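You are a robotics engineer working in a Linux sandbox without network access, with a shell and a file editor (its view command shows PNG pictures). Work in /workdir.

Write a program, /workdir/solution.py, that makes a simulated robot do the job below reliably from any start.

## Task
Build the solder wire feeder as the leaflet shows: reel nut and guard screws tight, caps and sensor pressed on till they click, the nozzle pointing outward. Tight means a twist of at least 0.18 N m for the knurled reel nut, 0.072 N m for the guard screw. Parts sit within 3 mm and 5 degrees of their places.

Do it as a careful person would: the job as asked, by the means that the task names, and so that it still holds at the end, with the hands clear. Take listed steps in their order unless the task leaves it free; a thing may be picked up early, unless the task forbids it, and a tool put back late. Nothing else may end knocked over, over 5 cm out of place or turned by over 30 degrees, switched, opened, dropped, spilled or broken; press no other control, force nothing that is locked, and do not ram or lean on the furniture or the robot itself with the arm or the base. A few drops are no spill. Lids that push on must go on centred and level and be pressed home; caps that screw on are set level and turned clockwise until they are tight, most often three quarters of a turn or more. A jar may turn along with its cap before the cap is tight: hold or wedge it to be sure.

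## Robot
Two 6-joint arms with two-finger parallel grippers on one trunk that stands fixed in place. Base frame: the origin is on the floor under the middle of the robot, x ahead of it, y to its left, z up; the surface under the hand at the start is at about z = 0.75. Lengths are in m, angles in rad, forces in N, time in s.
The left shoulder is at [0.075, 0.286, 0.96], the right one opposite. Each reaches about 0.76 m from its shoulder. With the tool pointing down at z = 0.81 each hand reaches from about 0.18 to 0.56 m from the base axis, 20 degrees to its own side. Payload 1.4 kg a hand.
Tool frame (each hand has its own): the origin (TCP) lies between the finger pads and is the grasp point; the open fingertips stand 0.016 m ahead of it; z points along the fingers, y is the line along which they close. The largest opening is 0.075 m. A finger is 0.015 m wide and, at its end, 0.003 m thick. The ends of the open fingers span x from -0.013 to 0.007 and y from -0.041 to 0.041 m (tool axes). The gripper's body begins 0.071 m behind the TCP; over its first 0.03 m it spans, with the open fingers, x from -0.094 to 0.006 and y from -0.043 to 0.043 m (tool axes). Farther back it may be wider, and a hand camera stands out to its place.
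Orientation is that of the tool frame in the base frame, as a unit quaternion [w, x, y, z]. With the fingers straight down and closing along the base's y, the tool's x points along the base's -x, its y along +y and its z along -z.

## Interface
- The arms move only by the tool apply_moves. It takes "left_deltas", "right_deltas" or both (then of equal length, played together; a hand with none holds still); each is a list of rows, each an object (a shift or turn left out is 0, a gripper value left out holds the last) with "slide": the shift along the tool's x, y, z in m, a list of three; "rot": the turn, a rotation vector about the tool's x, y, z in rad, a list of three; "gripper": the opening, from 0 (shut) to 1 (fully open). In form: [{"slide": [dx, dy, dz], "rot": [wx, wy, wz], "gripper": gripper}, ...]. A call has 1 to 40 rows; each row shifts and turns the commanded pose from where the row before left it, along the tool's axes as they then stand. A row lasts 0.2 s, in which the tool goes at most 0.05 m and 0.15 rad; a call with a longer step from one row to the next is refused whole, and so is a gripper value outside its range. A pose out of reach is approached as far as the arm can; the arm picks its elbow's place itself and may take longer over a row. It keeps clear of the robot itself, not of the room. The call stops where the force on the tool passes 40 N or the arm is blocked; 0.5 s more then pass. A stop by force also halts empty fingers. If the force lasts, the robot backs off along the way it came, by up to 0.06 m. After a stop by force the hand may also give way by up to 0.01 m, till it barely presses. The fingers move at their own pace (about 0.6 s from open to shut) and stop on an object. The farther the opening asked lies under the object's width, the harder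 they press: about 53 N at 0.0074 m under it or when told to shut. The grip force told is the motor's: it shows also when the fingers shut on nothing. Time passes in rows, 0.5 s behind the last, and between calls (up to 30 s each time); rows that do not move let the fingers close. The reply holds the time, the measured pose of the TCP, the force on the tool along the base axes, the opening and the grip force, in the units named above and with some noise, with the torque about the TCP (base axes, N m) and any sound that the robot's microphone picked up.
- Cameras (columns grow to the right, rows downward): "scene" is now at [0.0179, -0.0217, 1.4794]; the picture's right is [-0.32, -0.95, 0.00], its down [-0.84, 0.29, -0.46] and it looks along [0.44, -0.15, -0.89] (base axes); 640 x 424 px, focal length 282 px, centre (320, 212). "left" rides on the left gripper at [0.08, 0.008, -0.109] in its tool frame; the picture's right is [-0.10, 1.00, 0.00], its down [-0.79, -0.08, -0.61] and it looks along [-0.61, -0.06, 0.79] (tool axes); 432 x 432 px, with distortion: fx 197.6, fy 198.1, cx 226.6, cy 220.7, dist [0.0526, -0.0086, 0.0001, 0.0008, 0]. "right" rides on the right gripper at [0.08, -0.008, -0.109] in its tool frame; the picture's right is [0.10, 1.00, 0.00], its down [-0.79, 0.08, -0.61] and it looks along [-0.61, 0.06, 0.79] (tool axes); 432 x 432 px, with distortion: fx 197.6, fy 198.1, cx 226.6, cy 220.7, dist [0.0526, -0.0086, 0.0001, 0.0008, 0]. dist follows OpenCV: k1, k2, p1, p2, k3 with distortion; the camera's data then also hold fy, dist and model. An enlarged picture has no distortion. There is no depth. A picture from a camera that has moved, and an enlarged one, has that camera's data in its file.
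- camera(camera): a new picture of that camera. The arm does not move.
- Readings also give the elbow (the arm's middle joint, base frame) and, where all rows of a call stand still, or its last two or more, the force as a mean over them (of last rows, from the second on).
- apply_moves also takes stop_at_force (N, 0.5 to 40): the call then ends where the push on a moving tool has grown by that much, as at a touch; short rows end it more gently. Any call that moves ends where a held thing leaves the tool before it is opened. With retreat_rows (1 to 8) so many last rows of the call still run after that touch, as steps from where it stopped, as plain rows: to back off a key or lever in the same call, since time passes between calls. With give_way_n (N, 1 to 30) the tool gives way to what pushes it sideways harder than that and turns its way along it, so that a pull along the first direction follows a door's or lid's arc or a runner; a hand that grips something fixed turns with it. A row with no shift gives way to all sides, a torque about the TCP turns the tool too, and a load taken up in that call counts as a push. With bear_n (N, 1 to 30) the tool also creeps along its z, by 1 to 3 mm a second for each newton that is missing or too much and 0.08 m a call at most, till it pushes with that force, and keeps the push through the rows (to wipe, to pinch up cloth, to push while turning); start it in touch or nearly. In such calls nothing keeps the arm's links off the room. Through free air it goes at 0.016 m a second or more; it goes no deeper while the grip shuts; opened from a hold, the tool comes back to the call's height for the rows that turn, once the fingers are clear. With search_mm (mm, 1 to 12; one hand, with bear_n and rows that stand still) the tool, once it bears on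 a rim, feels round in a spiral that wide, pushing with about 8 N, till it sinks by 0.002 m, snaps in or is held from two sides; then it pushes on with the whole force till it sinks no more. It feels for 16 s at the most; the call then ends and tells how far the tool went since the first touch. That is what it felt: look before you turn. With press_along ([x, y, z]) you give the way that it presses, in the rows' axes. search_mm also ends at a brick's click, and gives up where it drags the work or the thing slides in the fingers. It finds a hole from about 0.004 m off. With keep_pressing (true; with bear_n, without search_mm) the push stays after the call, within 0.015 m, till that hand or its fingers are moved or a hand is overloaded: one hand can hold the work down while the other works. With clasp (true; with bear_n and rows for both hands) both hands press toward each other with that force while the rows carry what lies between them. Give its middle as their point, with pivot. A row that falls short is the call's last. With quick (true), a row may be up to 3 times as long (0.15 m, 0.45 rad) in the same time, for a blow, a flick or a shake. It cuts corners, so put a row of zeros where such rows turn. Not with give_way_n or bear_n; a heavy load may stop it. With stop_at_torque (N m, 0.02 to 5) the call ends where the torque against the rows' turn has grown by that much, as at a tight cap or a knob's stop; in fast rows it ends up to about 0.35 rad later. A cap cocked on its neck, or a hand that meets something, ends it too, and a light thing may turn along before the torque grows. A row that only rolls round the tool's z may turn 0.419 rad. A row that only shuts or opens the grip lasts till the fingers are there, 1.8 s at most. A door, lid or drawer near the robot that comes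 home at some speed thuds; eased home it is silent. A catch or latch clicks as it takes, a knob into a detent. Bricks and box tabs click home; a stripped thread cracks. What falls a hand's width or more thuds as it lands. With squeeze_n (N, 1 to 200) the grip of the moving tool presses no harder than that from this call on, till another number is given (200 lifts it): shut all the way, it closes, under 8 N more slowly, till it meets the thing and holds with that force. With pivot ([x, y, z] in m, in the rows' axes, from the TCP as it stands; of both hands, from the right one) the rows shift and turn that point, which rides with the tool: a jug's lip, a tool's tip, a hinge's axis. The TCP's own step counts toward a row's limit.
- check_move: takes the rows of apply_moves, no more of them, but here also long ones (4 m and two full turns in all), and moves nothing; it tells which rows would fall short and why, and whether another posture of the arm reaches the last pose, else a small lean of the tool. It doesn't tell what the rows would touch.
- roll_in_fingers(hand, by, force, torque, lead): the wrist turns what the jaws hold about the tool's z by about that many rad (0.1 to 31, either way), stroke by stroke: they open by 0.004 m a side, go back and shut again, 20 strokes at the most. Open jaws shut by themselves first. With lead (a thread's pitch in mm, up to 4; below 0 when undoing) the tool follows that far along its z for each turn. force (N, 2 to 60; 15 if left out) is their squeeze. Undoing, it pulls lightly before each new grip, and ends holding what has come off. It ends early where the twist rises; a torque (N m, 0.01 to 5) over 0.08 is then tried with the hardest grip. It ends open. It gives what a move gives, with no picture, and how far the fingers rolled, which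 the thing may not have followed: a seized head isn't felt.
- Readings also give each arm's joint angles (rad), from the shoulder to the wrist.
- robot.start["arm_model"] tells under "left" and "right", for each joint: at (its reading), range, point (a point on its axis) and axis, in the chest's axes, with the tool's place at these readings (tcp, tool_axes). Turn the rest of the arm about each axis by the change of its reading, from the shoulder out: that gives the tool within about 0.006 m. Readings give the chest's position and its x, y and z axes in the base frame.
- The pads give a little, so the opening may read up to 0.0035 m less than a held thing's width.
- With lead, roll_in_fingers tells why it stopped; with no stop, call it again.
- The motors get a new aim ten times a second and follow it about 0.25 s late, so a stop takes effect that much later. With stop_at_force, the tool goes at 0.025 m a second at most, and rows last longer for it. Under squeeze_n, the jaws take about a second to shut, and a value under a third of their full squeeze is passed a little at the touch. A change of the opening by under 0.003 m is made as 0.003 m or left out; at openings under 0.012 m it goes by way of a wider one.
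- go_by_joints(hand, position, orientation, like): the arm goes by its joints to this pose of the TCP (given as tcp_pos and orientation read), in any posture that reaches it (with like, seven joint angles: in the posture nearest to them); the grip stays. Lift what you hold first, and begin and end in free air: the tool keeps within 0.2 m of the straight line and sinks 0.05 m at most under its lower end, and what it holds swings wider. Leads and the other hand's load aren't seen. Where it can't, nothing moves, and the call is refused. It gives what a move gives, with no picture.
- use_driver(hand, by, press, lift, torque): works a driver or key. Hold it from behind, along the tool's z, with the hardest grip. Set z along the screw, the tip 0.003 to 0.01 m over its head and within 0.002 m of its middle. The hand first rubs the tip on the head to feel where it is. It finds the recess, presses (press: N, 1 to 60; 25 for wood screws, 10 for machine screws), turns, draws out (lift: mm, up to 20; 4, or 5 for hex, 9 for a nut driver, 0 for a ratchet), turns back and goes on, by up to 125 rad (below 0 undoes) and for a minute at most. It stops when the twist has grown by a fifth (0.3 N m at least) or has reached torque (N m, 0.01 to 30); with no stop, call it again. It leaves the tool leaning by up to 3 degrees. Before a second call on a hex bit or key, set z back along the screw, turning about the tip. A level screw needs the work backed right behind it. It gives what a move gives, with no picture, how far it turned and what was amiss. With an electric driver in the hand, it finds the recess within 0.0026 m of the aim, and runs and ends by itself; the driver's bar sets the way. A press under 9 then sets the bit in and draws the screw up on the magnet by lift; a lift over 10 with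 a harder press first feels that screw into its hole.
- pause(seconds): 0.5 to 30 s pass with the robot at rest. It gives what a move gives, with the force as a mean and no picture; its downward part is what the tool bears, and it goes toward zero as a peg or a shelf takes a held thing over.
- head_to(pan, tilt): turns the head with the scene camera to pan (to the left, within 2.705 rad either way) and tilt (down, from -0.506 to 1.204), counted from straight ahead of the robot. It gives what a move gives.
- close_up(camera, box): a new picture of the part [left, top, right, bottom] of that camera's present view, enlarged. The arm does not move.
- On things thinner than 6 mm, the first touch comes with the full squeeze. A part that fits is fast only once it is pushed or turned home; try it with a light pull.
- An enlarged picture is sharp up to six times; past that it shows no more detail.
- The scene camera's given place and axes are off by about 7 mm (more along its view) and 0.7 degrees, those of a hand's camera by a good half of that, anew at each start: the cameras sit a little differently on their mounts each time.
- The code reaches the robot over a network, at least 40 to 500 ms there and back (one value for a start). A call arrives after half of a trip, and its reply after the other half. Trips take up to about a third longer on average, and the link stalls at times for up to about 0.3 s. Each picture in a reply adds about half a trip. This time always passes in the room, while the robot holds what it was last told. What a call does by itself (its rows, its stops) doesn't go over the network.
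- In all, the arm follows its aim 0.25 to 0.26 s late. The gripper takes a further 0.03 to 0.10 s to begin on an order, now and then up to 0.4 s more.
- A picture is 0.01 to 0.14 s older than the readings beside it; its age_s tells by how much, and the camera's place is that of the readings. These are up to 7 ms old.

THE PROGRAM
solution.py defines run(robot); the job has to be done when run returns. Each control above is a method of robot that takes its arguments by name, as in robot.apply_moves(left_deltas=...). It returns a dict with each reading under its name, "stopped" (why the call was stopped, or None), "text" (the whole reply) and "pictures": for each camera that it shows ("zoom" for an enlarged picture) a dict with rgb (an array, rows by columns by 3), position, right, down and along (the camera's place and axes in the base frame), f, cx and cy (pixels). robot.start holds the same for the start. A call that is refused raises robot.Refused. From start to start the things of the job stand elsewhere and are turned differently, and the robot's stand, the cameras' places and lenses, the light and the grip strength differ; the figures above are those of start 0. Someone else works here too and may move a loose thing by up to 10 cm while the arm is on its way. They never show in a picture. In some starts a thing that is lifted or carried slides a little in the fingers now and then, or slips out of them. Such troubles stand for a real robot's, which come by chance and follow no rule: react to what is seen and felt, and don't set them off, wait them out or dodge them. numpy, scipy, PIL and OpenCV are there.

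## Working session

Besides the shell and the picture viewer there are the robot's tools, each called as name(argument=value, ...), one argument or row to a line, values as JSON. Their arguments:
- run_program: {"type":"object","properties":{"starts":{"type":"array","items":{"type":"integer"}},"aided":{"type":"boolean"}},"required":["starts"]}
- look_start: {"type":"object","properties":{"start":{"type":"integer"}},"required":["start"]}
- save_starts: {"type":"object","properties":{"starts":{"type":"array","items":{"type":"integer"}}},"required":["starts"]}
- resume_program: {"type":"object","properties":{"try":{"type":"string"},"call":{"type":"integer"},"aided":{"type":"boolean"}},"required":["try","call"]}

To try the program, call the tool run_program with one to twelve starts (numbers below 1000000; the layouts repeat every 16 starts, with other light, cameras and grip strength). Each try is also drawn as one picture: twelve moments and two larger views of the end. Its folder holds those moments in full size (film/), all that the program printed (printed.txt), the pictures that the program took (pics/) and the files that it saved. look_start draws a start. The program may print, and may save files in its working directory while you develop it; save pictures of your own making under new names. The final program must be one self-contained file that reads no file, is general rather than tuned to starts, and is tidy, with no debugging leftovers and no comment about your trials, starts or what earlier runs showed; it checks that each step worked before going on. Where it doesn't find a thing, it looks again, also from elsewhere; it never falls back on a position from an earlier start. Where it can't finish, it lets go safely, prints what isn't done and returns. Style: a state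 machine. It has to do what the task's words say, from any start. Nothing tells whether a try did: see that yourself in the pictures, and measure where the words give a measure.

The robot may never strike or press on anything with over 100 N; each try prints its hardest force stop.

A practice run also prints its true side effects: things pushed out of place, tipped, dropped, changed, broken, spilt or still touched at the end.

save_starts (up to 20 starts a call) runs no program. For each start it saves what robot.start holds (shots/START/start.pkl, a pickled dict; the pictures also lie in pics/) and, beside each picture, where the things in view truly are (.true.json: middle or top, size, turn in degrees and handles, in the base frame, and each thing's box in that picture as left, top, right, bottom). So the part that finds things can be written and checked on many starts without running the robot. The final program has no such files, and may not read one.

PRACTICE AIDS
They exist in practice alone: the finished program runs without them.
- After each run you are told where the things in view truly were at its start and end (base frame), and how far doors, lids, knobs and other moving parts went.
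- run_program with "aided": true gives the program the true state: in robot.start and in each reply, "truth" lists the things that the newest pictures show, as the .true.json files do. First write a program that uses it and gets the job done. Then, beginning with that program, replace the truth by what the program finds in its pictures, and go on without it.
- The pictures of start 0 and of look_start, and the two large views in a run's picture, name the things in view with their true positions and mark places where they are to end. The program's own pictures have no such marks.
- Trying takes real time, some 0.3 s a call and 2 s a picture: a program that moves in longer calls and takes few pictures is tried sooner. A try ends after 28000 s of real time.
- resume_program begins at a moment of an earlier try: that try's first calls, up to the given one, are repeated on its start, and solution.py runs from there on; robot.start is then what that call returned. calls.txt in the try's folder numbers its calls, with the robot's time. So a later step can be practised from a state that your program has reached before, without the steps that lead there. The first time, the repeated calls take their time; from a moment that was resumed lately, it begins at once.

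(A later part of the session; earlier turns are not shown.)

```bash
cd /workdir; cat src/i_cell.py; cat src/f_arm.py
```

```text
# ---------------------------------------------------------------- the bench

HEAD = {"pan": -0.2, "tilt": 0.95}
AREA = (0.12, -0.72), (0.92, 0.58)


class Part:
    """A loose part."""

    def __init__(self, kind, frame):
        self.kind, self.pose = kind, frame

    @property
    def middle(self):
        return apply(self.pose, self.kind.shape.middle)


class Cell:
    """The robot and what is known of the bench, with the ways to look and to move about."""

    def __init__(self, robot):
        self.link, self.calibration = Link(robot), Calibration()
        self.arms = [Arm(self.link, name, self.calibration) for name in SIDES]
        self.scene_fix, self.stand, self.bench = np.eye(4), None, None
        self.loose, self.fitted, self.clutter = [], {}, []
        self.random = np.random.default_rng(0)

    @property
    def level(self):
        return self.calibration.level

    @property
    def chassis(self):
        return self.calibration.chassis()

    def assembly(self, but=None):
        """The chassis with the parts on it, but for threaded ones, whose heights change."""
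        return CHASSIS.carrying([(step.kind.shape, place) for step, place in self.fitted.items()
                                 if step is not but and not step.pitch])

    def threaded(self, but=None):
        return [(step.kind.shape, self.chassis @ place, MM) for step, place in self.fitted.items()
                if step is not but and step.pitch]

    def on_bench(self, but=None):
        stand = [] if self.stand is None else [(TOOL_STAND, self.stand, MM)]
        return stand + [(part.kind.shape, part.pose, MM) for part in self.loose if part is not but]

    def things(self, but=None):
        return [(self.assembly(but), self.chassis, MM)] + self.threaded(but) + self.on_bench(but)

    def relief(self, but=None):
        return Relief(self.level, slabs_of(self.things(but) + [(TRUNK, TRUNK_POSE)]) + self.clutter)

    def scene_picture(self):
        """The scene camera's picture, four times enlarged, its middle put together from close-ups."""
        whole = self.link("camera", camera="scene")["pictures"]["scene"]
        rgb = np.float32(cv2.resize(whole["rgb"], None, fx=4, fy=4, interpolation=cv2.INTER_CUBIC))
        for top, left in product((70, 176, 282), (80, 240, 400)):
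            tile = self.link("close_up", camera="scene", box=[left, top, left + 160, top + 106])["pictures"]["zoom"]
            patch = rgb[4 * top:4 * top + 424, 4 * left:4 * left + 640]
            dim = (patch.max(2) < 190) & (tile["rgb"].max(2) < 190)
            patch[:] = tile["rgb"] * ((patch[dim].sum() + 1) / (tile["rgb"][dim].sum() + 1))
        return dict(whole, rgb=rgb, f=4 * whole["f"], cx=4 * whole["cx"], cy=4 * whole["cy"])

    def from_above(self, picture):
        view = View(picture, self.scene_fix @ camera_pose(picture))
        return [view.from_above(*AREA, self.level, step) for step in (3 * MM, 0.8 * MM)]

    def hiding_places(self, view, left):
        """Points on the bench, each with the odds that a part there is missed in this view."""
        x, y = np.meshgrid(*(np.arange(low + 0.01, high - 0.01, 0.01) for low, high in zip(*AREA)))
        points = np.array([point for point in np.c_[x.ravel(), y.ravel(), 0 * x.ravel() + self.level] if within_reach(point)])
        small = np.zeros(left.shape, np.uint8)
        cv2.fillPoly(small, [patch for patch in blobs(left, 6) if np.ptp(patch, axis=0).max() < 130], 1)
        column, row = np.int32(view.pixel(points)).T
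        odds = np.select([mask[row, column] for mask in (
            ~view.cover([self.bench]), grown(small, 8), view.mask(self.things(), 8))], [0, 4, 1], 0.05)
        odds *= np.exp(-(norm(points - self.chassis[:3, 3], axis=1) / 0.3) ** 2)
        odds *= Relief(self.level, slabs_of(self.things())).height(points, 1) < self.level + MM
        points[:, 2] = self.relief().height(points, 1) + 2 * MM
        keep = (odds > 0) & (points[:, 2] < self.level + 0.03)
        return points[keep], odds[keep]

    def park(self, arm):
        if abs(arm.joints - PARKED).max() > 0.1:
            arm.travel(self.relief().route(arm, PARKED, arm.width))

    def go(self, arm, goal, opening=None):
        """Bring a hand to a pose round what is in the way, the other being parked; true if it got there."""
        for other in self.arms:
            if other is not arm:
                self.park(other)
        legs = self.relief().route(arm, arm.nearest(goal), max(arm.width, opening or 0))
        if not arm.travel(legs, opening, 0.8 if arm.holding else 1.0):
            return False
        return gap(arm.tool, goal)[0] < 0.006 or arm.settle(goal, 0.005, 0.005)

    def vantage(self, arm, points, earlier=()):
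        """A pose from which a hand's camera sees most of these points, unlike the earlier ones, and which it sees."""
        count, relief = 4000, self.relief()
        tools = pointing(self.random.uniform(-pi, pi, count), self.random.uniform(-0.3, 0.7, count))
        tools[:, :2, 3] = points[:, :2].mean(0) + self.random.normal(0, 0.11, (count, 2))
        tools[:, 2, 3] = points[:, 2].mean() + self.random.uniform(0.09, 0.18, count)
        cost = strain(arm, tools)
        tools, cost = tools[cost < 1.2], cost[cost < 1.2]
        hand = apply(tools, np.vstack([BODY, fingers(FULLY_OPEN)[::3]]))
        clear = ~relief.hit(hand, 24) & ~relief.hit(limb_points(arm, arm.solve(tools)), 24)
        tools, cost = tools[clear], cost[clear]
        if not len(tools):
            return None, np.zeros(len(points), bool)
        cameras = tools @ arm.mount
        seen = apply(inv(cameras), points)
        flat, distance = seen[..., :2] / seen[..., 2:].clip(1e-3), norm(seen, axis=-1)
        shown = (abs(flat[..., 0]) < 0.85) & (flat[..., 1] > -0.9) & (flat[..., 1] < 0.1)
        rays = unit(cameras[:, None, :3, 3] - points)
        shown &= ~relief.hit(points[:, None] + rays[:, :, None] * np.geomspace(0.006, 0.14, 14)[:, None], 1)
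        worth = 4 * (shown / (1 + (distance / 0.3) ** 2)).mean(1) - 0.5 * cost
        if len(earlier):
            worth += 0.6 * norm(arm.solve(tools)[:, None] - earlier, axis=-1).min(1).clip(0, 2) * shown.mean(1)
        return tools[worth.argmax()], shown[worth.argmax()]

    def sight_chassis(self, arm, around, span, but=None):
        """Look at the chassis round these points and learn from it; its pose as seen from here, or None.

        but is a step whose part may not sit where it should."""
        view, expected, shape = arm.look(around), self.chassis, self.assembly(but)
        others = arm.in_hand() + self.threaded() + self.on_bench()
        if but in self.fitted:
            others.append((but.kind.shape, expected @ self.fitted[but], 2 * MM))
        leeway, fits = (span / 2,) * 3 + (2.5 * span,) * 3, []
        for start in (expected, slide_match(view, shape, expected, others, span)[0]):
            rough = Fit([view], shape, start, leeway, others, reach=np.clip(500 * span, 5, 16))
            fits.append(Fit([view], shape, rough.pose, leeway, others, expected=start, reach=4))
        fit = max(fits, key=lambda one: one.quality)
        if fit.quality < (0.48 if span < 0.01 else 0.55) or fit.length < 250:
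            return None
        seen = inv(arm.tool) @ fit.pose
        self.calibration.learn(arm, fit)
        return arm.tool @ seen

    def sight_place(self, arm, step):
        """The chassis as seen round the place of a step, or None."""
        around = apply(step.place(self.chassis, max(step.entry / 2, 0.01)), circle(150, 0, sides=8) * MM)
        sighted = self.sight_chassis(arm, around, 0.008, step)
        return self.sight_chassis(arm, apply(self.chassis, CHASSIS.cloud), 0.03, step) if sighted is None else sighted

    def sight_part(self, arm, part, span, level, doubt):
        """Look at a loose part, in whatever rest it lies on about that level; the view, if it showed it."""
        kind, others = part.kind, [arm.jaws()] + self.things(part)
        frame = grounded(kind.shape, part.pose, level)
        view = arm.look(apply(frame, kind.shape.cloud), span + 2 * MM)
        score, seen = fit_lying(view, kind, frame, span, others, 6)
        for rest in kind.rests:
            if score < 0.62 and rest[2, :3] @ frame[2, :3] < 0.98:
                other, place = fit_lying(view, kind, shift(*part.middle[:2], level) @ rest, span, others, 6)
                score, seen = max((score, seen), (other - 0.1, place), key=lambda one: one[0])
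        if score < 0.4:
            return None
        part.pose = kind.nearest_turn(tempered(view, kind.shape, seen, standing(view, kind.shape, seen, level), doubt), frame)
        return view

    def sight_held(self, arm):
        """Look how the held part sits in the fingers."""
        shape, expected = arm.holding.shape, arm.tool @ arm.held
        view = arm.look(apply(expected, shape.cloud), 0.011)
        fit = fit_held(view, arm.holding, expected, arm.tool, [arm.jaws()])
        if fit.quality > 0.45:
            arm.held = inv(arm.tool) @ tempered(view, shape, fit.pose, expected, 0 if arm.holding is SCREW else 1.2 * MM)

    def sight_profile(self, arm):
        """Show a held screw to the head from the side, against the bare bench; true if that told how it sits."""
        picture, relief = self.link("camera", camera="scene")["pictures"]["scene"], self.relief()
        whole, tools = View(picture, self.scene_fix @ camera_pose(picture)), []
        for *place, swing in product(np.arange(0.24, 0.34, 0.03), np.arange(-0.25, 0.26, 0.03), (1.05, 1.1, 1.15), (-0.5, 0, 0.5)):
            across = arm.side * unit(whole.eye - place)
            sideways = unit(np.cross(across, (0, arm.side, 0)))
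            tools.append(pose(np.c_[sideways, across, np.cross(sideways, across)], place) @ ry(swing))
        tools = np.array(tools)
        pixels = whole.pixel(apply(tools, (0, 0, 0.015)))
        behind = np.stack([whole.on_level(pixels, self.level + height) for height in (0.006, 0.04, 0.08, 0.12)], 1)
        cost = relief.cost(arm, tools, arm.width, 0) + 3 * norm(tools[:, :3, 3] - whole.eye, axis=1)
        cost += 0.1 * norm(arm.solve(tools) - PARKED, axis=1) + np.where(whole.holds(pixels, 55), 0, np.inf)
        cost += sum(relief.hit(behind, margin) for margin in (6, 12, 24))
        cost += [2 * (cv2.pointPolygonTest(np.float32(self.bench[:, :2]), spot[:2], True) < 0.04) for spot in behind[:, 0]]
        for _ in range(3):
            goal = tools[cost.argmin()]
            cost += 3 * (norm(tools[:, :3, 3] - goal[:3, 3], axis=1) < 0.06)
            if not self.go(arm, goal):
                return False
            u, v = np.int32(whole.pixel(arm.tool[:3, 3])).clip(53, whole.size - 53).tolist()
            picture = self.link("close_up", camera="scene", box=[u - 53, v - 35, u + 53, v + 35])["pictures"]["zoom"]
            seen = fit_profile(View(picture, whole.camera), arm.tool @ arm.held, *arm.jaws()[:2])
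            if seen is not None:
                held = inv(arm.tool) @ seen
                arm.held = shift(y=(arm.held - held)[1, 3]) @ held
                return True
        return False

    def sight_fitted(self, arm, step):
        """The chassis as seen from here, and the pose on it of a step's part, or None if that isn't seen in its place."""
        chassis, shape = self.sight_place(arm, step), step.kind.shape
        if chassis is None:
            return None, None
        place = chassis @ self.fitted[step]
        view = arm.look(apply(place, shape.cloud), 0.012)
        fit = fit_in_place(view, step, place, arm.in_hand() + self.things(step))
        print("   seated %.2f" % fit.quality, delta(fit.pose, place, np.zeros(3), place[:3, :3]))
        keep_view("check", view, pose=fit.pose, q=fit.quality, **fit.args)
        return chassis, inv(chassis) @ fit.pose if fit.quality > 0.45 else None

    def sight_guard(self, arm, step):
        """The chassis as seen from here, and how far the guard's hole for a screw is off its post: not at all
        if the guard sits true, None if it isn't seen."""
        chassis, guard = self.sight_fitted(arm, GUARD_PLATE)
        if guard is None:
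            return chassis, None
        moved, mouth = guard @ inv(self.fitted[GUARD_PLATE]), step.place(np.eye(4), step.entry)[:3, 3]
        off = chassis[:3, :3] @ (apply(moved, mouth) - mouth) * (1, 1, 0)
        print("   mouth", off * 1000)
        return chassis, off * (norm(off) > 1.7 * MM or norm(rotvec(moved)[:2]) > 0.07)

    def reach_round(self, arm, part, grip, view):
        """Lower the open fingers round a part; true if they got there.

        Beside a low part they feel for the bench first, whose level tells how far off in the view the part lies."""
        cloud, opening = apply(part.pose, part.kind.shape.cloud)[:, 2], arm.width
        tips = apply(part.pose @ grip, fingers(opening, FINGERTIP))[:, 2].min()
        if not arm.settle(shift(z=min(cloud.max() + 4 * MM - tips, PICK_RISE)) @ part.pose @ grip, 1.5 * MM, 3 * MM):
            return False
        if tips - cloud.min() < 4.5 * MM:
            arm.glide(shift(z=6 * MM) @ part.pose @ grip)
            level = arm.touch_down()
            print("touch", level - self.level, level - cloud.min(), arm.reading("ft_force"))
            if level - cloud.min() > 0.007:
                return False
            part.pose = standing(view, part.kind.shape, part.pose, level)
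            arm.glide(shift(z=2.5 * MM) @ arm.tool)
            if part.kind is SCREW:
                before = part.pose
                return (self.sight_part(arm, part, 0.006, level, 0.5 * MM) is not None and gap(before, part.pose)[1] < 0.4
                        and arm.settle(part.pose @ grip, 0.6 * MM, MM, 4))
        return arm.settle(part.pose @ grip, 1.3 * MM, MM)
# ---------------------------------------------------------------- the arms

SIDES = {"right": 1, "left": -1}
LIMITS = np.array([(-1.2, 2.2), (-1.535, 2.059), (0.42, 3.054), (-1.535, 1.535), (0.035, 3.106), (-2.059, 2.059)])
PARKED = np.array([-1.0, 0.0, 1.65, 1.45, pi / 2, -0.5])
UPPER_ARM, FOREARM, WRIST_DROP, WRIST = 0.264, (0.245, 0, 0.06), 0.074, (-0.044, 0, -0.1663)
DOWN = ry(pi)
FULLY_OPEN = 0.075
ROW_SLIDE, ROW_TURN, MOST_ROWS = 0.049, 0.148, 40
STILL = [{}, {}]
FLEX = 0.18 * MM


def shoulder(side):
    return np.array([0.06, -side * 0.3, 0.96])


def links(side, joints):
    """The poses of the forearm, of the wrist's first link and of the tool."""
    q = np.moveaxis(joints, -1, 0)
    forearm = shift(*shoulder(side)) @ rz(side * q[0]) @ shift(0.02) @ ry(q[1]) @ shift(z=UPPER_ARM) @ ry(q[2] - pi / 2)
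    wrist = forearm @ shift(*FOREARM) @ ry(q[3] - pi / 2)
    tool = wrist @ shift(z=-WRIST_DROP) @ rx(side * (pi / 2 - q[4])) @ rz(-side * q[5]) @ shift(*WRIST) @ DOWN
    return forearm, wrist, tool


def forward(side, joints):
    return links(side, joints)[2]


def inverse(side, tools):
    """Joint angles for tool poses; a pose out of reach gives angles beyond the limits."""
    wrist = apply(tools, WRIST) - shoulder(side)
    swing, fore = heading(wrist), norm(FOREARM)
    m = rz(-swing) @ tools @ DOWN
    pitch = np.arctan2(m[..., 0, 2], m[..., 2, 2])
    out = norm(wrist[..., :2], axis=-1) - 0.02 + WRIST_DROP * sin(pitch)
    up = wrist[..., 2] + WRIST_DROP * cos(pitch)
    span = np.hypot(out, up).clip(0.02, UPPER_ARM + fore - 1e-6)
    lift = np.arctan2(out, up) - np.arccos((UPPER_ARM ** 2 + span ** 2 - fore ** 2) / (2 * UPPER_ARM * span))
    elbow = (np.arccos((span ** 2 - UPPER_ARM ** 2 - fore ** 2) / (2 * UPPER_ARM * fore))
             + np.arctan2(FOREARM[2], FOREARM[0]))
    return np.stack([side * swing, lift, elbow, pitch - lift - elbow + pi,
                     pi / 2 + side * np.arcsin(m[..., 1, 2].clip(-1, 1)),
                     -side * np.arctan2(m[..., 1, 0], m[..., 1, 1])], -1)


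def slack(joints):
    """How far each joint is from its nearer limit."""
    return np.minimum(joints - LIMITS[:, 0], LIMITS[:, 1] - joints)


def pointing(azimuth, tilt):
    """The tool with its jaws closing level and its fingers tilted from straight down toward that azimuth."""
    return rz(azimuth) @ ry(-tilt) @ DOWN


def small_pose(values):
    return pose(rot(values[3:]), values[:3])


def camera_pose(picture):
    axes = np.array([picture["right"], picture["down"], picture["along"]]).T
    return pose(Rotation.from_matrix(axes).as_matrix(), picture["position"])


class Stuck(Exception):
    """The job can't go on."""


class Link:
    """The robot and the latest of each of its readings."""

    def __init__(self, robot):
        self.robot, self.reply, self.clicks = robot, robot.start, 0

    def __call__(self, control, **arguments):
        try:
            reply = getattr(self.robot, control)(**arguments)
        except self.robot.Refused as refusal:
            raise Stuck(f"the robot refused {control}: {refusal}") from None
        self.reply = {**self.reply, **reply}
        self.clicks += any(line.startswith("heard") and ("snap" in line or "click" in line)
                           for line in reply["text"].splitlines())
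        return reply


class Arm:
    """One arm. Poses are those of the real tool: the readings, corrected by offsets of the joints and the tool."""

    def __init__(self, link, name, calibration):
        self.link, self.name, self.side, self.calibration = link, name, SIDES[name], calibration
        self.lens = {key: value for key, value in link.reply["pictures"][name].items() if key != "rgb"}
        self.mount = inv(self.read) @ camera_pose(self.lens)
        self.aim, self.holding, self.held = self.read, None, None

    def reading(self, what):
        return np.array(self.link.reply[f"{self.name}_{what}"])

    @property
    def offsets(self):
        return self.calibration.state[self.calibration.share(self.name)]

    @property
    def read(self):
        return pose(Rotation.from_quat(np.roll(self.reading("orientation"), -1)).as_matrix(), self.reading("tcp_pos"))

    @property
    def joints(self):
        return inverse(self.side, self.read)

    @property
    def width(self):
        return float(self.reading("gripper_width"))

    @property
    def tool(self):
        return self.tool_at(self.joints)

    @property
    def aimed(self):
        return self.tool_at(inverse(self.side, self.aim))

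    @property
    def push(self):
        """How hard the hand bears down."""
        return self.reading("ft_force")[2]

    def tool_at(self, joints, offsets=None):
        offsets = self.offsets if offsets is None else offsets
        return forward(self.side, joints + offsets[:6]) @ small_pose(offsets[6:])

    def solve(self, tools):
        return inverse(self.side, tools @ inv(small_pose(self.offsets[6:]))) - self.offsets[:6]

    def nearest(self, tools):
        return self.solve(tools).clip(LIMITS[:, 0] + 0.01, LIMITS[:, 1] - 0.01)

    def jaws(self, margin=0.5 * MM):
        return jaws_shape(round(self.width / MM)), self.tool, margin

    def in_hand(self):
        """The jaws and what they hold, as things that hide others."""
        return [self.jaws(1.5 * MM)] + ([(self.holding.shape, self.tool @ self.held, MM)] if self.holding else [])

    def line(self, start, end):
        """The joint angles along the straight way between two poses."""
        return self.nearest(np.array([blend(start, end, share) for share in np.linspace(0, 1, 12)]))

    def rows(self, legs, pace=1.0):
        """Rows along legs of joint angles, eased at the ends of each; the aim moves on with them."""
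        rows = []
        for leg in legs:
            poses = forward(self.side, leg)
            effort = np.cumsum([0] + [max(np.divide(gap(a, b), (ROW_SLIDE, ROW_TURN))) + 1e-9
                                      for a, b in zip(poses, poses[1:])])
            speed = np.ones(int(effort[-1] / (0.96 * pace) + 2.25))
            speed[[0, -1]] = 0.45, 0.3
            marks = np.cumsum(speed) / speed.sum() * effort[-1]
            for goal in forward(self.side, np.array([np.interp(marks, effort, q) for q in leg.T]).T):
                count, start = int(max(np.divide(gap(self.aim, goal), (ROW_SLIDE, ROW_TURN)))) + 1, self.aim
                for k in range(count):
                    step = inv(self.aim) @ blend(start, goal, (k + 1) / count)
                    rows.append({"slide": step[:3, 3].tolist(), "rot": rotvec(step).tolist()})
                    self.aim = self.aim @ step
        return rows

    def play(self, rows, trust=0.3, **options):
        """Send rows; true if nothing hindered them. The aim is then drawn toward the readings by the share trust."""
        for first in range(0, len(rows), MOST_ROWS):
            reply = self.link("apply_moves", **{self.name + "_deltas": rows[first:first + MOST_ROWS]}, **options)
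            if reply["stopped"]:
                self.aim = self.read
                return False
            if "out of reach" in reply["text"] or "leant on" in reply["text"]:
                for row in reversed(rows[first + MOST_ROWS:]):
                    self.aim = self.aim @ inv(pose(rot(row.get("rot", (0, 0, 0))), row.get("slide", 0)))
                return False
        self.trust(trust)
        return True

    def trust(self, share):
        """Take that share of the gap between aim and readings for the soft joints' doing, to be made up from now on."""
        self.aim = pose(blend(self.aim, self.read, share / 3)[:3, :3], blend(self.aim, self.read, share)[:3, 3])

    def travel(self, legs, opening=None, pace=1.0):
        rows = self.rows(legs, pace)
        if opening is not None:
            rows[0]["gripper"] = min(opening / FULLY_OPEN, 1.0)
        return self.play(rows + STILL)

    def glide(self, goal, pace=0.6, trust=0.3):
        return self.play(self.rows([self.line(self.aimed, goal)], pace) + STILL, trust)

    def settle(self, goal, across, upward, tries=3):
        """Go to a pose in free air and correct what the soft joints leave; true if it got near."""
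        for _ in range(tries):
            if not self.glide(goal):
                return False
            miss = self.tool[:3, 3] - goal[:3, 3]
            if norm(miss[:2]) < across and abs(miss[2]) < upward:
                return True
            self.trust(0.45)
        return norm(miss[:2]) < across + 2 * MM and abs(miss[2]) < upward + 2.5 * MM

    def press(self, force, rows=5):
        """Bear straight down with that force; the aim follows the hand."""
        down = unit((forward(self.side, self.solve(shift(z=-0.005) @ self.tool)) - self.read)[:3, 3])
        if self.play([{}] * rows, 0.0, bear_n=force, press_along=(down @ self.aim[:3, :3]).tolist()):
            self.aim = shift(*down * ((self.read - self.aim)[:3, 3] @ down + MM)) @ self.aim

    def touch_down(self):
        """Go down till the hand rests lightly on something; the height of the fingertips there."""
        self.press(4, 8)
        return apply(self.tool, fingers(self.width, FINGERTIP))[:, 2].min()

    def is_held_down(self):
        """Whether a light pull upward meets resistance; if that is unclear, it pulls a little farther."""
        start = shift(z=FLEX * self.push) @ self.tool
        for rise in (5 * MM, 9 * MM):
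            self.glide(shift(z=rise) @ start, 0.1, 0.0)
            resistance = 2 * (start[2, 3] + rise - self.tool[2, 3]) / MM - self.push
            print("  pull", start[2, 3] + rise - self.tool[2, 3], self.reading("ft_force"), "%.1f" % resistance)
            if not 5 < resistance < 12:
                break
        self.glide(start, 0.1, 0.0)
        return resistance >= 12

    def grip(self, opening, **options):
        self.play([{"gripper": float(np.clip(opening / FULLY_OPEN, 0, 1))}], 0.0, **options)
        return self.width

    def look(self, points, border=0.0):
        """An enlarged picture of these points and a border round them."""
        seen = apply(inv(self.tool @ self.mount), points)
        flat = seen[:, :2] / seen[:, 2:].clip(0.02)
        pixels = flat * (1 + self.lens["dist"][0] * (flat ** 2).sum(1, keepdims=True).clip(0, 2)) * self.lens["f"]
        pixels = (pixels + (self.lens["cx"], self.lens["cy"])).clip(0, 432)
        half = int(np.clip(np.ptp(pixels, axis=0).max() / 2 + border * self.lens["f"] / seen[:, 2].mean(), 36, 200))
        u, v = np.clip((pixels.min(0) + pixels.max(0)) / 2, half, 432 - half).astype(int).tolist()
        picture = self.link("close_up", camera=self.name, box=[u - half, v - half, u + half, v + half])["pictures"]["zoom"]
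        return View(picture, self.tool @ self.mount)

    def find_camera(self):
        """Work out how the camera sits from how it sees the open fingers."""
        views = [self.look(apply(self.tool, [(0, side * self.width / 2, -0.005)]), 0.03) for side in (1, -1)]
        jaws, tool, _ = self.jaws()
        start = blend(*(slide_match(view, jaws, tool, (), 0.008)[0] for view in views), 0.5)
        for reach in (14, 5):
            fit = Fit(views, jaws, start, (0.004,) * 3 + (0.006,) * 3, expected=tool, reach=reach)
            start = fit.pose
        if fit.quality > 0.4:
            self.mount = inv(fit.pose) @ tool @ self.mount
        return fit.quality > 0.4


class Calibration:
    """A Kalman filter over both arms' offsets, the bench's level and the place of the chassis."""

    ARM_DOUBT = np.r_[radians([1.2, 0.7, 0.7, 2, 2, 2]), [0.003] * 3, [0.008] * 3]
    PLAY = np.r_[[0.0006] * 3, [0.0035] * 3]

    def __init__(self):
        self.state = np.r_[np.zeros(24), 0.75, 0, 0, 0]
        self.doubt = np.diag(np.r_[self.ARM_DOUBT, self.ARM_DOUBT, 0.003, 0, 0, 0] ** 2)

    @staticmethod
    def share(name):
        return slice(0, 12) if name == "right" else slice(12, 24)

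    @property
    def level(self):
        return self.state[24]

    def chassis(self, state=None):
        level, x, y, yaw = (self.state if state is None else state)[24:]
        return shift(x, y, level) @ rz(yaw)

    def place_chassis(self, frame, distance, angle):
        self.state[25:] = *frame[:2, 3], heading(frame[:, 0])
        self.loosen(distance, angle)

    def loosen(self, distance, angle):
        self.doubt[25:, 25:] += np.diag(np.square([distance, distance, angle]))

    def learn(self, arm, fit):
        """Take in a fit of the chassis to a picture from where the arm stands."""
        joints, seen, share = arm.joints, inv(arm.tool) @ fit.pose, self.share(arm.name)

        def miss(state):
            one, two = arm.tool_at(joints, state[share]) @ seen, self.chassis(state)
            return np.r_[apply(one, CHASSIS.middle) - apply(two, CHASSIS.middle), rotvec(one @ inv(two))]

        now = miss(self.state)
        slope = np.array([miss(self.state + step) - now for step in 1e-5 * np.eye(len(self.state))]).T / 1e-5
        play = slope[:, share][:, 6:] * self.PLAY
        noise = play @ play.T + 4 * fit.doubt
        moved = now @ np.linalg.solve(slope @ self.doubt @ slope.T + noise, now) > 25
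        self.loosen(*((0.03, 0.2) if moved else (0.0002, 0.001)))
        gain = self.doubt @ slope.T @ inv(slope @ self.doubt @ slope.T + noise)
        self.state -= gain @ now
        self.doubt -= gain @ slope @ self.doubt
        self.doubt = (self.doubt + self.doubt.T) / 2
```

```bash
cd /workdir; cat src/d_models.py; cat build.py; cat dev_tail.py; cat dv.py
```

```text
# ---------------------------------------------------------------- the kit (mm)

DECK = 46
SPINDLE, CONNECTOR, INLET_POCKET, NOZZLE_POCKET = (-76, 0), (-24, 0), (10, 0), (84, 0)
ROUND_SHAFT, HEX_SHAFT = (46, -12.3), (46, 12.3)
POSTS = (46, -36), (46, 36)


def chassis_shape():
    solids = [np.vstack([rectangle(230, 96, DECK - 0.8, corner=5), rectangle(228.4, 94.4, DECK, corner=4.2)]),
              cylinder(28, DECK, DECK + 2, SPINDLE), cylinder(16, DECK, DECK + 54.5, SPINDLE, 1),
              cylinder(8, DECK + 52.5, DECK + 66, SPINDLE, 1), block(7.7, 13.6, DECK, DECK + 8, CONNECTOR, 0.8)]
    marks = [rectangle(16.2, 24.2, DECK, at) for at in (INLET_POCKET, NOZZLE_POCKET)]
    marks.append(circle(6, DECK + 66.01, SPINDLE))
    for shaft, post in zip((ROUND_SHAFT, HEX_SHAFT), POSTS):
        solids += [cylinder(14, DECK, DECK + 4, shaft), cylinder(7, DECK, DECK + 23.5, shaft, 1),
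                   np.vstack([circle(10, DECK, post), cylinder(10, DECK, DECK + 32.5, post, 1)])]
        marks += [circle(5.3, DECK + 32.5, post), circle(5, DECK + 23.5, shaft)]
    return Shape(solids, marks, [block(226, 92, 0, DECK - 2)], spacing=1.5)


def finger_shape(side):
    """One finger in the tool frame, with the jaws shut."""
    seam = [(-30.1, 0.7, -10.8), (4.8, 0.7, -10.8), (5.2, 2, -10.8), (5.2, 7.7, -10.8), (-26.1, 5.7, -10.8)]
    tip = [(4.8, -0.1, 16), (-5.5, -0.1, 16), (5.1, 1.3, 16.7), (5.1, 2.9, 16.7), (-5.5, 2.9, 16.1), (-18.5, 0.3, 4.2)]
    root = [(-52.7, 1.6, -40), (4.8, 1.6, -40), (5.2, 2.9, -40), (5.2, 19.8, -40), (-48.7, 13.8, -40)]
    return [np.array(seam + end) * (1, side, 1) + (3.7, 0, -1.5) for end in (tip, root)]


@lru_cache(64)
def jaws_shape(width):
    """The fingers at an opening in mm; their bases and the gripper's body only hide things."""
    bases = [np.vstack([rectangle(72, 18, -40, (-28, side * (width / 2 + 11))),
                        rectangle(72, 38, -56, (-28, side * (width / 2 + 19))),
                        rectangle(72, 60, -71, (-28, side * (width / 2 + 5)))]) for side in (1, -1)]
    shape = Shape([solid + (0, side * width / 2, 0) for side in (1, -1) for solid in finger_shape(side)],
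                  hidden=bases + [block(102, 90, -110, -60, (-43, 0))], spacing=0.7)
    shape.keep((abs(shape.point[:, 2] + 12.3 * MM) > 1e-6) & (shape.point[:, 2] > -34 * MM))
    return shape


# Seen from the side, the fingers' rounded outline lies this far from where the hand's camera takes them to be.
PROFILE_SHIFT = shift(1.1 * MM, 0, 0.7 * MM)


def ring_shape(diameter, height, bevel, *rims):
    marks = [circle(rim, height) for rim in rims] + [circle(rim, 0)[::-1] for rim in rims]
    return Shape([cylinder(diameter, 0, height, bevel=bevel)], marks)


def along_x(points, z):
    """Points given about the z axis, laid along a level axis at that height."""
    return apply(shift(0, 0, z) @ ry(pi / 2), points)


CHASSIS = chassis_shape()
DECK_PLATE = Shape([block(230, 96, DECK - 1, DECK)], spacing=3)
TOOL_STAND = Shape([block(70, 191, 0, 71, (0, -42)), block(42, 42, 117, 226, (0, 0), 4, 6),
                    cylinder(29, 95, 197, (0, -83), 5, 16), block(33, 83, 0, 20, (-100, -7), 1.5),
                    block(22, 111, 0, 2, (-100, -7))], spacing=2.5)


def upright(frame):
    return frame[2, 2] > 0.9


ROUND = 24
X, Y = np.eye(3)[:2]


class Kind:
    """A kind of part, upright on its origin.

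    colour: typical log ratios of green to red, green to blue and brightness, against the bench's.
    folds: in how many turned places it looks and works the same.
    holds: the line along which the fingers close (None for any diameter), the width there and the place that
    comes 5 mm behind the fingertips; the best first.
    rests: which of its axes may point up when it lies about, the usual one first.
    tilt_cost: how much it matters that the hand is upright when it is fitted."""

    def __init__(self, name, shape, colour, folds, holds, rests=(UP, X), tilt_cost=2.0):
        self.name, self.shape, self.colour, self.folds = name, shape, np.array(colour), folds
        self.holds = [(axis, width * MM, np.array(place) * MM) for axis, width, place in holds]
        self.ups, self.tilt_cost = [unit(np.array(up, float)) for up in rests], tilt_cost
        self.rests = [self.resting(up) for up in self.ups]

    def yaws(self, frame):
        """The turns to try when looking for it in that rest."""
        return radians(np.arange(0, 360 / self.folds - 4 if upright(frame) else 360, 6 if self.shape.radius > 0.05 else 12))

    def mismatch(self, colour):
        """How far a colour is from this kind's; about 1 is usual."""
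        spread = (0.09, 0.09, 0.3) + 0.2 * abs(self.colour - (-0.47, -0.11, 0)) * (1, 1, 0)
        return norm((colour - self.colour) / spread)

    def resting(self, up):
        """Its pose when it lies over the origin with that axis up."""
        frame = pose(turn_onto(up, UP)) @ shift(*-self.shape.middle)
        return shift(0, 0, -apply(frame, self.shape.cloud)[:, 2].min()) @ frame

    def nearest_turn(self, frame, other):
        """Of the poses that look the same as this one, that nearest to the other."""
        turn = frame[:3, :3].T @ other[:3, :3]
        spin = np.arctan2(turn[1, 0] - turn[0, 1], turn[0, 0] + turn[1, 1]) * (abs(frame[2, 2]) > 0.9)
        return frame @ rz(spin if self.folds == ROUND else spin - wrap(spin, 2 * pi / self.folds))

    def closings(self, up):
        """The holds, with their ranks, whose fingers close level when it lies in that rest."""
        diameters = apply(rz(radians(np.arange(0, 180, 15))), X) if abs(up[2]) > 0.9 else [unit(np.cross(up, UP))]
        return [(rank, line, width, place) for rank, (axis, width, place) in enumerate(self.holds)
                for line in (diameters if axis is None else [axis]) if abs(line @ up) < 0.25]

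    def steadiness(self, up, axis):
        """How far it can lean about a level axis in that rest and still fall back."""
        rest = self.resting(up)
        cloud = apply(rest, self.shape.cloud)
        foot = cloud[cloud[:, 2] < 0.3 * MM] @ np.cross(axis, UP)
        return np.arctan2(np.ptp(foot) / 2, apply(rest, self.shape.middle)[2])

    def rests_from(self, up):
        """The known rest nearest to that one, and those that it may be turned into on the way to upright."""
        now = max(self.ups, key=lambda other: other @ up)
        return [now] + [other for other in self.ups if other[2] > now[2] + 0.1]


def ring(name, shape, colour, depth, folds=ROUND, **more):
    diameter = (shape.high - shape.low)[0] / MM
    return Kind(name, shape, colour, folds, [(None, diameter, (0, 0, depth))], **more)


DISC = ring("brake disc", ring_shape(40.2, 8, 0.4, 18), (-0.83, 0.21, -0.13), 6.8)
COLLAR = ring("collar", ring_shape(32.2, 10, 0.6, 18), (-0.78, -0.78, 0), 7.2)
NUT = ring("reel nut", Shape([cylinder(27.6, 2, 15, bevel=0.5), cylinder(22, 0, 2)],
                             [circle(10.3, 15), circle(26.9, 15), circle(10.3, 0)[::-1]]), (-0.48, -0.15, -0.85), 9)
PINCH_ROLLER = ring("pinch roller", ring_shape(24, 12, 0.8, 9, 14.7), (-1.2, -0.05, -0.24), 7.5)
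DRIVE_ROLLER = ring("drive roller", Shape([cylinder(23.7, 0, 12, bevel=0.3)], [
    circle(11.8, 12, sides=6), circle(23.05, 12), circle(11.8, 0, sides=6)[::-1]]), (-0.63, 0.75, 0), 7.5, 6)
REEL = ring("reel", Shape([cylinder(56, 34, 36, bevel=0.3), cylinder(56, 0, 2, bevel=0.3), cylinder(47.5, 2, 34)],
                          [circle(18.2, 36), circle(18.2, 0)[::-1]]), (-0.48, -0.09, 0.7), 33)
CAP = ring("roller cap", Shape([np.vstack([circle(12.6, 0), circle(13.2, 0.3), circle(13.2, 8.9), circle(10.8, 10.1)])],
                               [circle(10.8, 10.1), circle(8.5, 0)[::-1]], spacing=0.7),
           (-0.47, -0.11, 0.58), 7.5, rests=(UP, X, -UP))
INLET = Kind("inlet guide", Shape([block(14, 22, 0, 28, bevel=0.7, corner=0.7)],
                                  [along_x(circle(diameter, side * 7)[::side], 19.5)
                                   for diameter, side in product((7.2, 2.5), (1, -1))], boxes=1), (-0.68, 1.25, 0), 2,
             [(X, 14, (0, 0, 19)), (Y, 22, (0, 0, 19)), (UP, 28, (0, 0, 14))], (UP, X, Y, -UP))
NOZZLE = Kind("nozzle", Shape([block(14, 22, 0, 28, bevel=0.7, corner=0.7),
                               along_x(np.vstack([circle(5, 10, sides=16), circle(2.4, 30, sides=16)]), 19.5)],
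                              hidden=[along_x(cylinder(9, 7, 10, sides=6), 19.5)], boxes=1), (-0.44, -0.12, -0.62), 1,
              [(Y, 22, (0, 0, 19)), (UP, 28, (0, 0, 14)), (X, 14, (0, 0, 29.5)), (X, 14, (0, 0, 6))],
              (UP, (-0.62, 0, 0.78), X, Y, -Y, (-0.3, 0, -0.95), -UP))
SENSOR = Kind("sensor", Shape([block(16, 28, 0, 12, bevel=0.7, corner=0.7)] +
                              [block(16, 10, 12, 22, (0, y), 1.1, 1.1) for y in (9, -9)],
                              [circle(3.1, 22.2, (0, y)) for y in (9, -9)], boxes=3), (-0.46, -0.14, 0.23), 2,
              [(X, 16, (0, 0, 11)), (Y, 28, (0, 0, 11)), (UP, 22, (0, 0, 11))], (X, UP, Y, -UP))
GUARD = Kind("guard", Shape([block(46, 92, 0, 8, bevel=0.3, corner=4.7)],
                            [rectangle(28, 44.4, 8), rectangle(28, 44.4, 0)[::-1]] +
                            [circle(5.4, 8, (0, y)) for y in (36, -36)] +
                            [circle(11, 0, (0, y))[::-1] for y in (36, -36)]), (-1.0, 0.72, 0.04), 2,
             [(X, 46, (0, 0, 7)), (Y, 23.8, (0, 34.1, 7)), (Y, 23.8, (0, -34.1, 7))], (UP, X, -UP))
SCREW = Kind("guard screw", Shape([np.vstack([circle(d, z, sides=16) for d, z in ((9.1, 12), (9.1, 14.9), (7.4, 16))]),
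                                   np.vstack([circle(3.3, 0), circle(4.9, 0.9), circle(4.9, 12)])],
                                  [circle(7.4, 16), circle(5.9, 16)], spacing=0.5,
                                  ridges=[circle(4.9, z, sides=16) for z in np.arange(1.4, 11.5, 0.4)]), (-0.36, -0.09, 0.06), ROUND,
             [(None, 9, (0, 0, 14.6)), (UP, 16.5, (0, 0, 8))], [(1, 0, 0.2), -UP], tilt_cost=0.6)
SCREW_CORE = Shape([cylinder(7.3, 12, 15.6, sides=16), cylinder(3.3, 0.2, 12, sides=16)], spacing=5)


class Step:
    """A part's place on the chassis. Heights are those of its foot, in mm over the deck.

    It meets the chassis at entry, where it may be off by play, is let go at release and ends at seat: by itself,
    pressed till it clicks, or turned down a thread of that pitch to that torque with the fingertips just over floor."""

    def __init__(self, kind, at, entry, seat, play=1.8, clicks=False, release=None, floor=0, pitch=0.0, torque=0.0,
                 squeeze=0):
        self.kind, self.at, self.clicks, self.torque, self.squeeze = kind, at, clicks, torque, squeeze
        self.entry, self.seat, self.play, self.floor, self.pitch = np.multiply((entry, seat, play, floor, pitch), MM)
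        self.release = self.seat if release is None else release * MM
        self.shallow = self.entry - self.release < 3.5 * MM
        self.rise = (66 * MM if at == SPINDLE else self.entry) - self.release + 0.012 + min(kind.shape.high[0], 0.014)

    def place(self, chassis, height):
        return chassis @ shift(*np.multiply((*self.at, DECK), MM)) @ shift(z=height)

    def goals(self, chassis):
        return self.place(chassis, self.release) @ rz(np.arange(self.kind.folds) * 2 * pi / self.kind.folds)


GUARD_PLATE = Step(GUARD, (46, 0), 32.5, 30, 1.0)
SCREWS = [Step(SCREW, post, 38, 26, 1.1, release=34, floor=38, pitch=0.8, torque=0.12, squeeze=25) for post in POSTS]
REEL_NUT = Step(NUT, SPINDLE, 66, 56, 1.2, release=63, floor=65, pitch=1.25, torque=0.3, squeeze=15)
# The leaflet's order. A threaded part comes up twice: to be set on and to be tightened.
STEPS = [Step(PINCH_ROLLER, ROUND_SHAFT, 23.5, 4), Step(DRIVE_ROLLER, HEX_SHAFT, 23.5, 4, 1.2),
         Step(CAP, ROUND_SHAFT, 23.5, 16.5, 1.3, clicks=True), Step(CAP, HEX_SHAFT, 23.5, 16.5, 1.3, clicks=True),
         Step(SENSOR, CONNECTOR, 8, 0, 1.0, clicks=True), Step(INLET, INLET_POCKET, 0, -8),
         Step(NOZZLE, NOZZLE_POCKET, 0, -8), GUARD_PLATE, *SCREWS, *SCREWS,
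         Step(DISC, SPINDLE, 54.5, 2), Step(REEL, SPINDLE, 54.5, 10), Step(COLLAR, SPINDLE, 54.5, 46),
         REEL_NUT, REEL_NUT]
import sys,glob,pickle,base64
# build.py            final program
# build.py dev [exp.py] [RUNDIR CALL STATE]
src=''.join(open(f).read().rstrip('\n')+'\n\n\n' for f in sorted(glob.glob('/workdir/src/[a-z]_*.py'))).rstrip('\n')+'\n'
a=sys.argv[1:]
if a:
    src+=open('/workdir/dev_tail.py').read(); a=a[1:]
    if a and a[0].endswith('.py'): src+=open(a[0]).read(); a=a[1:]
    if a:
        S=pickle.load(open(glob.glob(f'/workdir/runs/{a[0]}*/states.pkl')[0],'rb')); k=[k for k in S if k[0]==int(a[1]) and (len(a)<3 or k[1]==a[2])][0]
        src+='RESUME=%r\n'%base64.b64encode(S[k]).decode(); print('resume',k)
open('/workdir/solution.py','w').write(src); compile(src,'s','exec'); print(len(src.split('\n')),'lines')


# ================================================================ DEV
import pickle, io, base64, time, traceback, os, zlib
np.set_printoptions(precision=1, suppress=True, linewidth=200)
_print = print
KINDS = DISC, COLLAR, NUT, PINCH_ROLLER, DRIVE_ROLLER, REEL, CAP, INLET, NOZZLE, SENSOR, GUARD, SCREW
_carrying=Shape.carrying
def _carry(self,things):
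    w=_carrying(self,things); w.load=[([k.shape for k in KINDS].index(s),p.tolist()) for s,p in things]; return w
Shape.carrying=_carry
class D: calls=0; log=open('log.txt','w'); fits=[]; job=None; n=0; shots=[]
def print(*a):
    D.log.write('[%d %.0fs] '%(D.calls,D.job.link.reply['time_s'] if D.job else 0)+' '.join('%.1fmm'%(x*1000) if isinstance(x,np.floating) else str(x) for x in a)+'\n'); D.log.flush()
def _names():
    return {**{id(k):('kind',i) for i,k in enumerate(KINDS)},**{id(k):('step',i) for i,k in enumerate(STEPS)},**{id(k.shape):('shape',i) for i,k in enumerate(KINDS)},id(CHASSIS):('g','CHASSIS'),id(TOOL_STAND):('g','TOOL_STAND'),id(DECK_PLATE):('g','DECK_PLATE'),
            **{id(v):('g',k) for k,v in globals().items() if isinstance(v,type) and v.__module__==__name__}}
def dumps(obj,robot=None):
    names=_names()
    class P(pickle.Pickler):
        def persistent_id(self,o):
            if robot is not None and o is robot: return ('robot',0)
            if type(o) is Shape and hasattr(o,'load'): return ('asm',o.load)
            if type(o) is Shape and id(o) not in names: return ('jaws',getattr(o,'width',75))
            return names.get(id(o))
    f=io.BytesIO(); P(f).dump(obj); return f.getvalue()
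def loads(b,robot=None):
    class U(pickle.Unpickler):
        def persistent_load(self,p):
            t,i=p
            return robot if t=='robot' else KINDS[i] if t=='kind' else STEPS[i] if t=='step' else KINDS[i].shape if t=='shape' else jaws_shape(i) if t=='jaws' else CHASSIS.carrying([(KINDS[k].shape,np.array(p)) for k,p in i]) if t=='asm' else globals()[i]
    return U(io.BytesIO(b)).load()
_js=jaws_shape
def jaws_shape(w):
    s=_js(w); s.width=w; return s
_call=Link.__call__
def _logged(self,control,**a):
    D.calls+=1
    r=_call(self,control,**a)
    extra=[l for l in r['text'].split('\n') if not any(l.startswith(p) for p in ('time_s','left_','right_','chest','head pan','left joints allow','right joints allow','stops so far','hardest press'))]
    if control not in('close_up','camera') and (r['stopped'] or extra) and 'torque grew' not in (r['stopped'] or ''): print('  ',control,{k:v for k,v in a.items() if 'deltas' not in k and k!='press_along'},'->',(' | '.join(extra) or r['stopped']).replace('; the commanded pose is now the measured one','')[:400])
    if 'truth' in r: D.truth=r['truth']
    return r
Link.__call__=_logged
_look=Arm.look
def _looked(self,*a,**k):
    p=self.read; v=_look(self,*a,**k)
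    v.tag=D.calls; v.tool=self.tool; v.width=self.width; return v
Arm.look=_looked
def keep_view(name,view,**data):
    if not hasattr(view,'tag'): return
    f='v%03d'%view.tag
    if not os.path.exists(f+'.jpg'): cv2.imwrite(f+'.jpg',np.uint8(view.rgb)[...,::-1],[cv2.IMWRITE_JPEG_QUALITY,98,cv2.IMWRITE_JPEG_SAMPLING_FACTOR,cv2.IMWRITE_JPEG_SAMPLING_FACTOR_444])
    D.shots.append(dict(data,name=name,tag=view.tag,f=view.f,cx=view.centre[0]+.5,cy=view.centre[1]+.5,camera=view.camera,tool=view.tool,width=view.width))
def delta(a,b,m=np.zeros(3),ax=np.eye(3)): return '%s %s'%((apply(a,m)-apply(b,m))@ax*1000,degrees(rotvec(a@inv(b)))@ax)
_fl=fit_lying
def fit_lying(view,kind,frame,span,others,*a,**k):
    s,T=_fl(view,kind,frame,span,others,*a,**k)
    if hasattr(view,'tag') and view.size[0]==432:
        print('   lying',kind.name,'%.2f'%s,delta(kind.nearest_turn(T,frame),frame,kind.shape.middle)); keep_view('lying',view,kind=kind,shape=kind.shape,start=frame,pose=T,others=others,q=s)
    return s,T
_fh=fit_held
def fit_held(view,kind,expected,tool,others,*a,**k):
    F=_fh(view,kind,expected,tool,others,*a,**k)
    print('   held',kind.name,'%.2f w%.1f'%(F.quality,view.width*1000),delta(F.pose,expected,kind.shape.middle,tool[:3,:3])); keep_view('held',view,kind=kind,shape=kind.shape,start=expected,pose=F.pose,others=others,q=F.quality)
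    return F
_fp=fit_profile
def fit_profile(view,expected,jaws,tool):
    view.tag=D.calls; view.tool=tool; view.width=jaws.width*MM; cam=view.camera
    T=_fp(view,expected,jaws,tool); keep_view('show',view,kind=SCREW,shape=SCREW.shape,start=expected,pose=expected if T is None else T,others=[(jaws,tool,0)],q=T is not None,held=inv(tool)@expected); return T
_Fi=Fit.__init__
def _fi(self,views,shape,start,leeway,others=(),*a,**k):
    _Fi(self,views,shape,start,leeway,others,*a,**k); self.view=views[0]; self.args=dict(shape=shape,start=start,others=others); D.last=self
Fit.__init__=_fi
_learn=Calibration.learn
def _learned(self,arm,fit):
    print('   chassis',arm.name,'%.2f %d'%(fit.quality,fit.length),delta(fit.pose,self.chassis(),apply(inv(fit.pose),arm.tool[:3,3])))
    keep_view('chassis',fit.view,pose=fit.pose,q=fit.quality,**fit.args); _learn(self,arm,fit)
Calibration.learn=_learned
_sc=Cell.sight_chassis
def _sighted(self,*a,**k):
    r=_sc(self,*a,**k)
    if r is None: F=D.last; print('   chassis NOT SEEN %.2f %d'%(F.quality,F.length)); keep_view('nochassis',F.view,pose=F.pose,q=F.quality,**F.args)
    return r
Cell.sight_chassis=_sighted
_settle=Arm.settle
def _settled(self,goal,*a,**k):
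    c=D.calls; r=_settle(self,goal,*a,**k); (r and D.calls-c<4) or print('   settle',D.calls-c,r,delta(self.tool,goal)); return r
Arm.settle=_settled
def tilt_of(T): return round(degrees(np.arctan2(-T[2,0],-T[2,2])))
RESUME=None; SKIP=True; D.troubles=[]
Link.clicks=0
FAST=False; ONLY=None
TRUE={'brake disc':'brake disc','collar':'reel collar','reel nut':'knurled reel nut','reel':'solder wire reel','nozzle':'outlet nozzle','sensor':'wire sensor','guard':'roller guard'}
def true_of(name,near):
    T=getattr(D,'truth',None)
    if isinstance(T,dict): T=T.get('things') or [t for v in T.values() for t in (v if isinstance(v,list) else [])]
    c=[t for t in T or [] if t['name']==TRUE.get(name,name)]
    return min(c,key=lambda t:norm(t['centre']-near)) if c else None
def true_rel(job,kind,near):
    c=true_of('feeder chassis',near); p=true_of(kind.name,near)
    if c: D.tc=c
    c=getattr(D,'tc',None)
    if not c or not p: return None
    C=shift(*c['centre'][:2],.75)@rz(radians(c['yaw']))
    return apply(inv(C),p['centre']),p['tilt'],wrap(p['yaw']-c['yaw'],360/kind.folds)
def hook(job,state):
    name=state.__name__
    if ONLY and name=='begin': job.todo=[s for i,s in enumerate(STEPS) if i in ONLY]
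    if name=='insert':
        T=job.arm.tool@job.arm.held; m=apply(T,job.step.kind.shape.middle); t=true_rel(job,job.step.kind,m)
        if t: print('   truth-est',(t[0]-apply(inv(job.sighted),m))*1000,'tool',(apply(job.sighted,t[0])-m)@job.arm.tool[:3,:3]*1000,'tilt',t[1],'est %.0f'%degrees(np.arccos(T[2,2])),'yaw %.0f'%(t[2]-wrap(degrees(heading((inv(job.sighted)@T)[:,0])),360/job.step.kind.folds)))
    if getattr(D,'checked',None):
        s=D.checked; D.checked=None; m=apply(s.place(np.eye(4),s.seat),s.kind.shape.middle); t=true_rel(job,s.kind,apply(job.chassis,m))
        if t: print('   truth-seat',(t[0]-m)*1000,'tilt',t[1],'yaw %.0f'%t[2])
    if name=='check': D.checked=job.step
    if FAST and name=='stroke' and job.turning.done>radians(FAST):
        job.arm.glide(job.turning.at(0,0.03)); job.todo.pop(0); return job.choose
    return state
def run(robot):
    if RESUME:
        D.calls,name,job=loads(zlib.decompress(base64.b64decode(RESUME)),robot); job.link.reply={**job.link.reply,**robot.start}; state=getattr(job,name)
    else: job=Job(robot); state=job.begin
    D.job=job; states={}; t0=time.time()
    try:
        while state:
            state=hook(job,state)
            if not state: break
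            name=state.__name__; txt=''
            if name=='pick': m=job.move; txt='%s %s cost %.1f %s tilt %d>%d %s'%(job.part.kind.name,job.part.pose[:3,3]*1000,m.cost,m.arm.name,tilt_of(job.part.pose@m.approach),0 if m.goal is None else tilt_of(m.goal@m.grip),'SNATCH %d'%degrees(gap(m.askew,m.grip)[1]) if m.goal is None else 'mount' if m.rest is None else 'stage %s'%(m.rest[:2,3]*1000))
            if name not in('stroke','choose'): print(name.upper(),txt)
            cpu=time.process_time()
            if getattr(job,'picture',None) is None:
                keep=job.link.reply; job.link.reply={k:v for k,v in keep.items() if k not in('pictures','truth','arm_model')}; states[D.calls,name]=zlib.compress(dumps((D.calls,name,job),robot)); job.link.reply=keep
            state=job.advance(state)
            if time.process_time()-cpu>8: print('   cpu %.0fs'%(time.process_time()-cpu))
            if state and state.__name__=='give_up': print('TROUBLE',job.trouble); D.troubles.append(str(job.trouble))
            if state and state.__name__=='finish' and job.trouble and SKIP and job.todo and len(D.troubles)<4 and job.hiding is not None:
                job.trouble=None; s=job.todo.pop(0); job.todo=[t for t in job.todo if t is not s]; state=job.choose
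            if name in('take_stock','search'): print('   stock',len(job.loose),'missing',[k.name for k in job.missing()])
    except Exception as e:
        print(traceback.format_exc()); _print('ERROR',repr(e))
    finally:
        open('views.pkl','wb').write(dumps(D.shots)); pickle.dump(states,open('states.pkl','wb'))
        _print(D.troubles,'left',len(job.todo),'calls',D.calls,'sim %.0fs real %.0fs'%(job.link.reply['time_s'],time.time()-t0))
import pickle, json, glob, os, sys
_g={'__name__':'sol'}
for _f in sorted(glob.glob('/workdir/src/[a-z]_*.py')): exec(compile(open(_f).read(),_f,'exec'),_g)
_g['KINDS']=tuple(_g[k] for k in 'DISC COLLAR NUT PINCH_ROLLER DRIVE_ROLLER REEL CAP INLET NOZZLE SENSOR GUARD SCREW'.split())
globals().update({k:v for k,v in _g.items() if k!='__name__'})
def campose(pic): return camera_pose(pic)
def ortho(T): return T
def view_of(pic): return View(pic,campose(pic))
def view_file(f):
    p=json.load(open(f+'.json')); p['rgb']=cv2.imread(f+'.png')[...,::-1].copy(); return view_of(p)
def loads(b,robot=None):
    import io
    class U(pickle.Unpickler):
        def persistent_load(self,p):
            t,i=p
            return robot if t=='robot' else KINDS[i] if t=='kind' else STEPS[i] if t=='step' else KINDS[i].shape if t=='shape' else jaws_shape(i) if t=='jaws' else CHASSIS.carrying([(KINDS[k].shape,np.array(p)) for k,p in i]) if t=='asm' else _g[i]
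    return U(io.BytesIO(b)).load()
def rundir(r): return glob.glob(f'/workdir/runs/{r}*')[0]
def shots(r):
    d=rundir(r); S=loads(open(d+'/views.pkl','rb').read())
    for s in S: s['view']=View(dict(s,rgb=cv2.imread(d+'/v%03d.jpg'%s['tag'])[...,::-1]),s['camera'])
    return S
def state(r,call,name=None):
    import zlib
    S=pickle.load(open(rundir(r)+'/states.pkl','rb')); k=[k for k in S if k[0]==call and name in(None,k[1])][0]
    return loads(zlib.decompress(S[k]))[2]
def delta(a,b,m=np.zeros(3),ax=np.eye(3)): return '%s %s'%((apply(a,m)-apply(b,m))@ax*1000,degrees(rotvec(a@inv(b)))@ax)
def draw(v,items,k=1,others=(),text=''):
    im=cv2.resize(np.uint8(v.rgb.clip(0,255)),None,fx=k,fy=k,interpolation=cv2.INTER_CUBIC)
    for sh,T in items:
        _,px,n,l=v.outline(sh,T,others,most=5000)
        for p in px: cv2.circle(im,tuple(np.int32(((p+.5)*k-.5)*8)),4,(255,0,255),-1,cv2.LINE_AA,3)
    cv2.putText(im,text,(4,16),0,.55,(255,255,0),2)
    return im
def sheet(ims,cols,f='/workdir/tmp/a.png',scale=1):
    h=max(i.shape[0] for i in ims); w=max(i.shape[1] for i in ims)
    M=np.zeros((h*((len(ims)+cols-1)//cols),w*cols,3),np.uint8)
    for k,i in enumerate(ims): M[k//cols*h:k//cols*h+i.shape[0],k%cols*w:k%cols*w+i.shape[1]]=i
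    if scale!=1: M=cv2.resize(M,None,fx=scale,fy=scale,interpolation=cv2.INTER_AREA)
    cv2.imwrite(f,M[...,::-1])
np.set_printoptions(precision=2,suppress=True,linewidth=170)

def tilt_of(T): return round(degrees(np.arctan2(-T[2,0],-T[2,2])))
np.set_printoptions(precision=1, suppress=True, linewidth=200)
```

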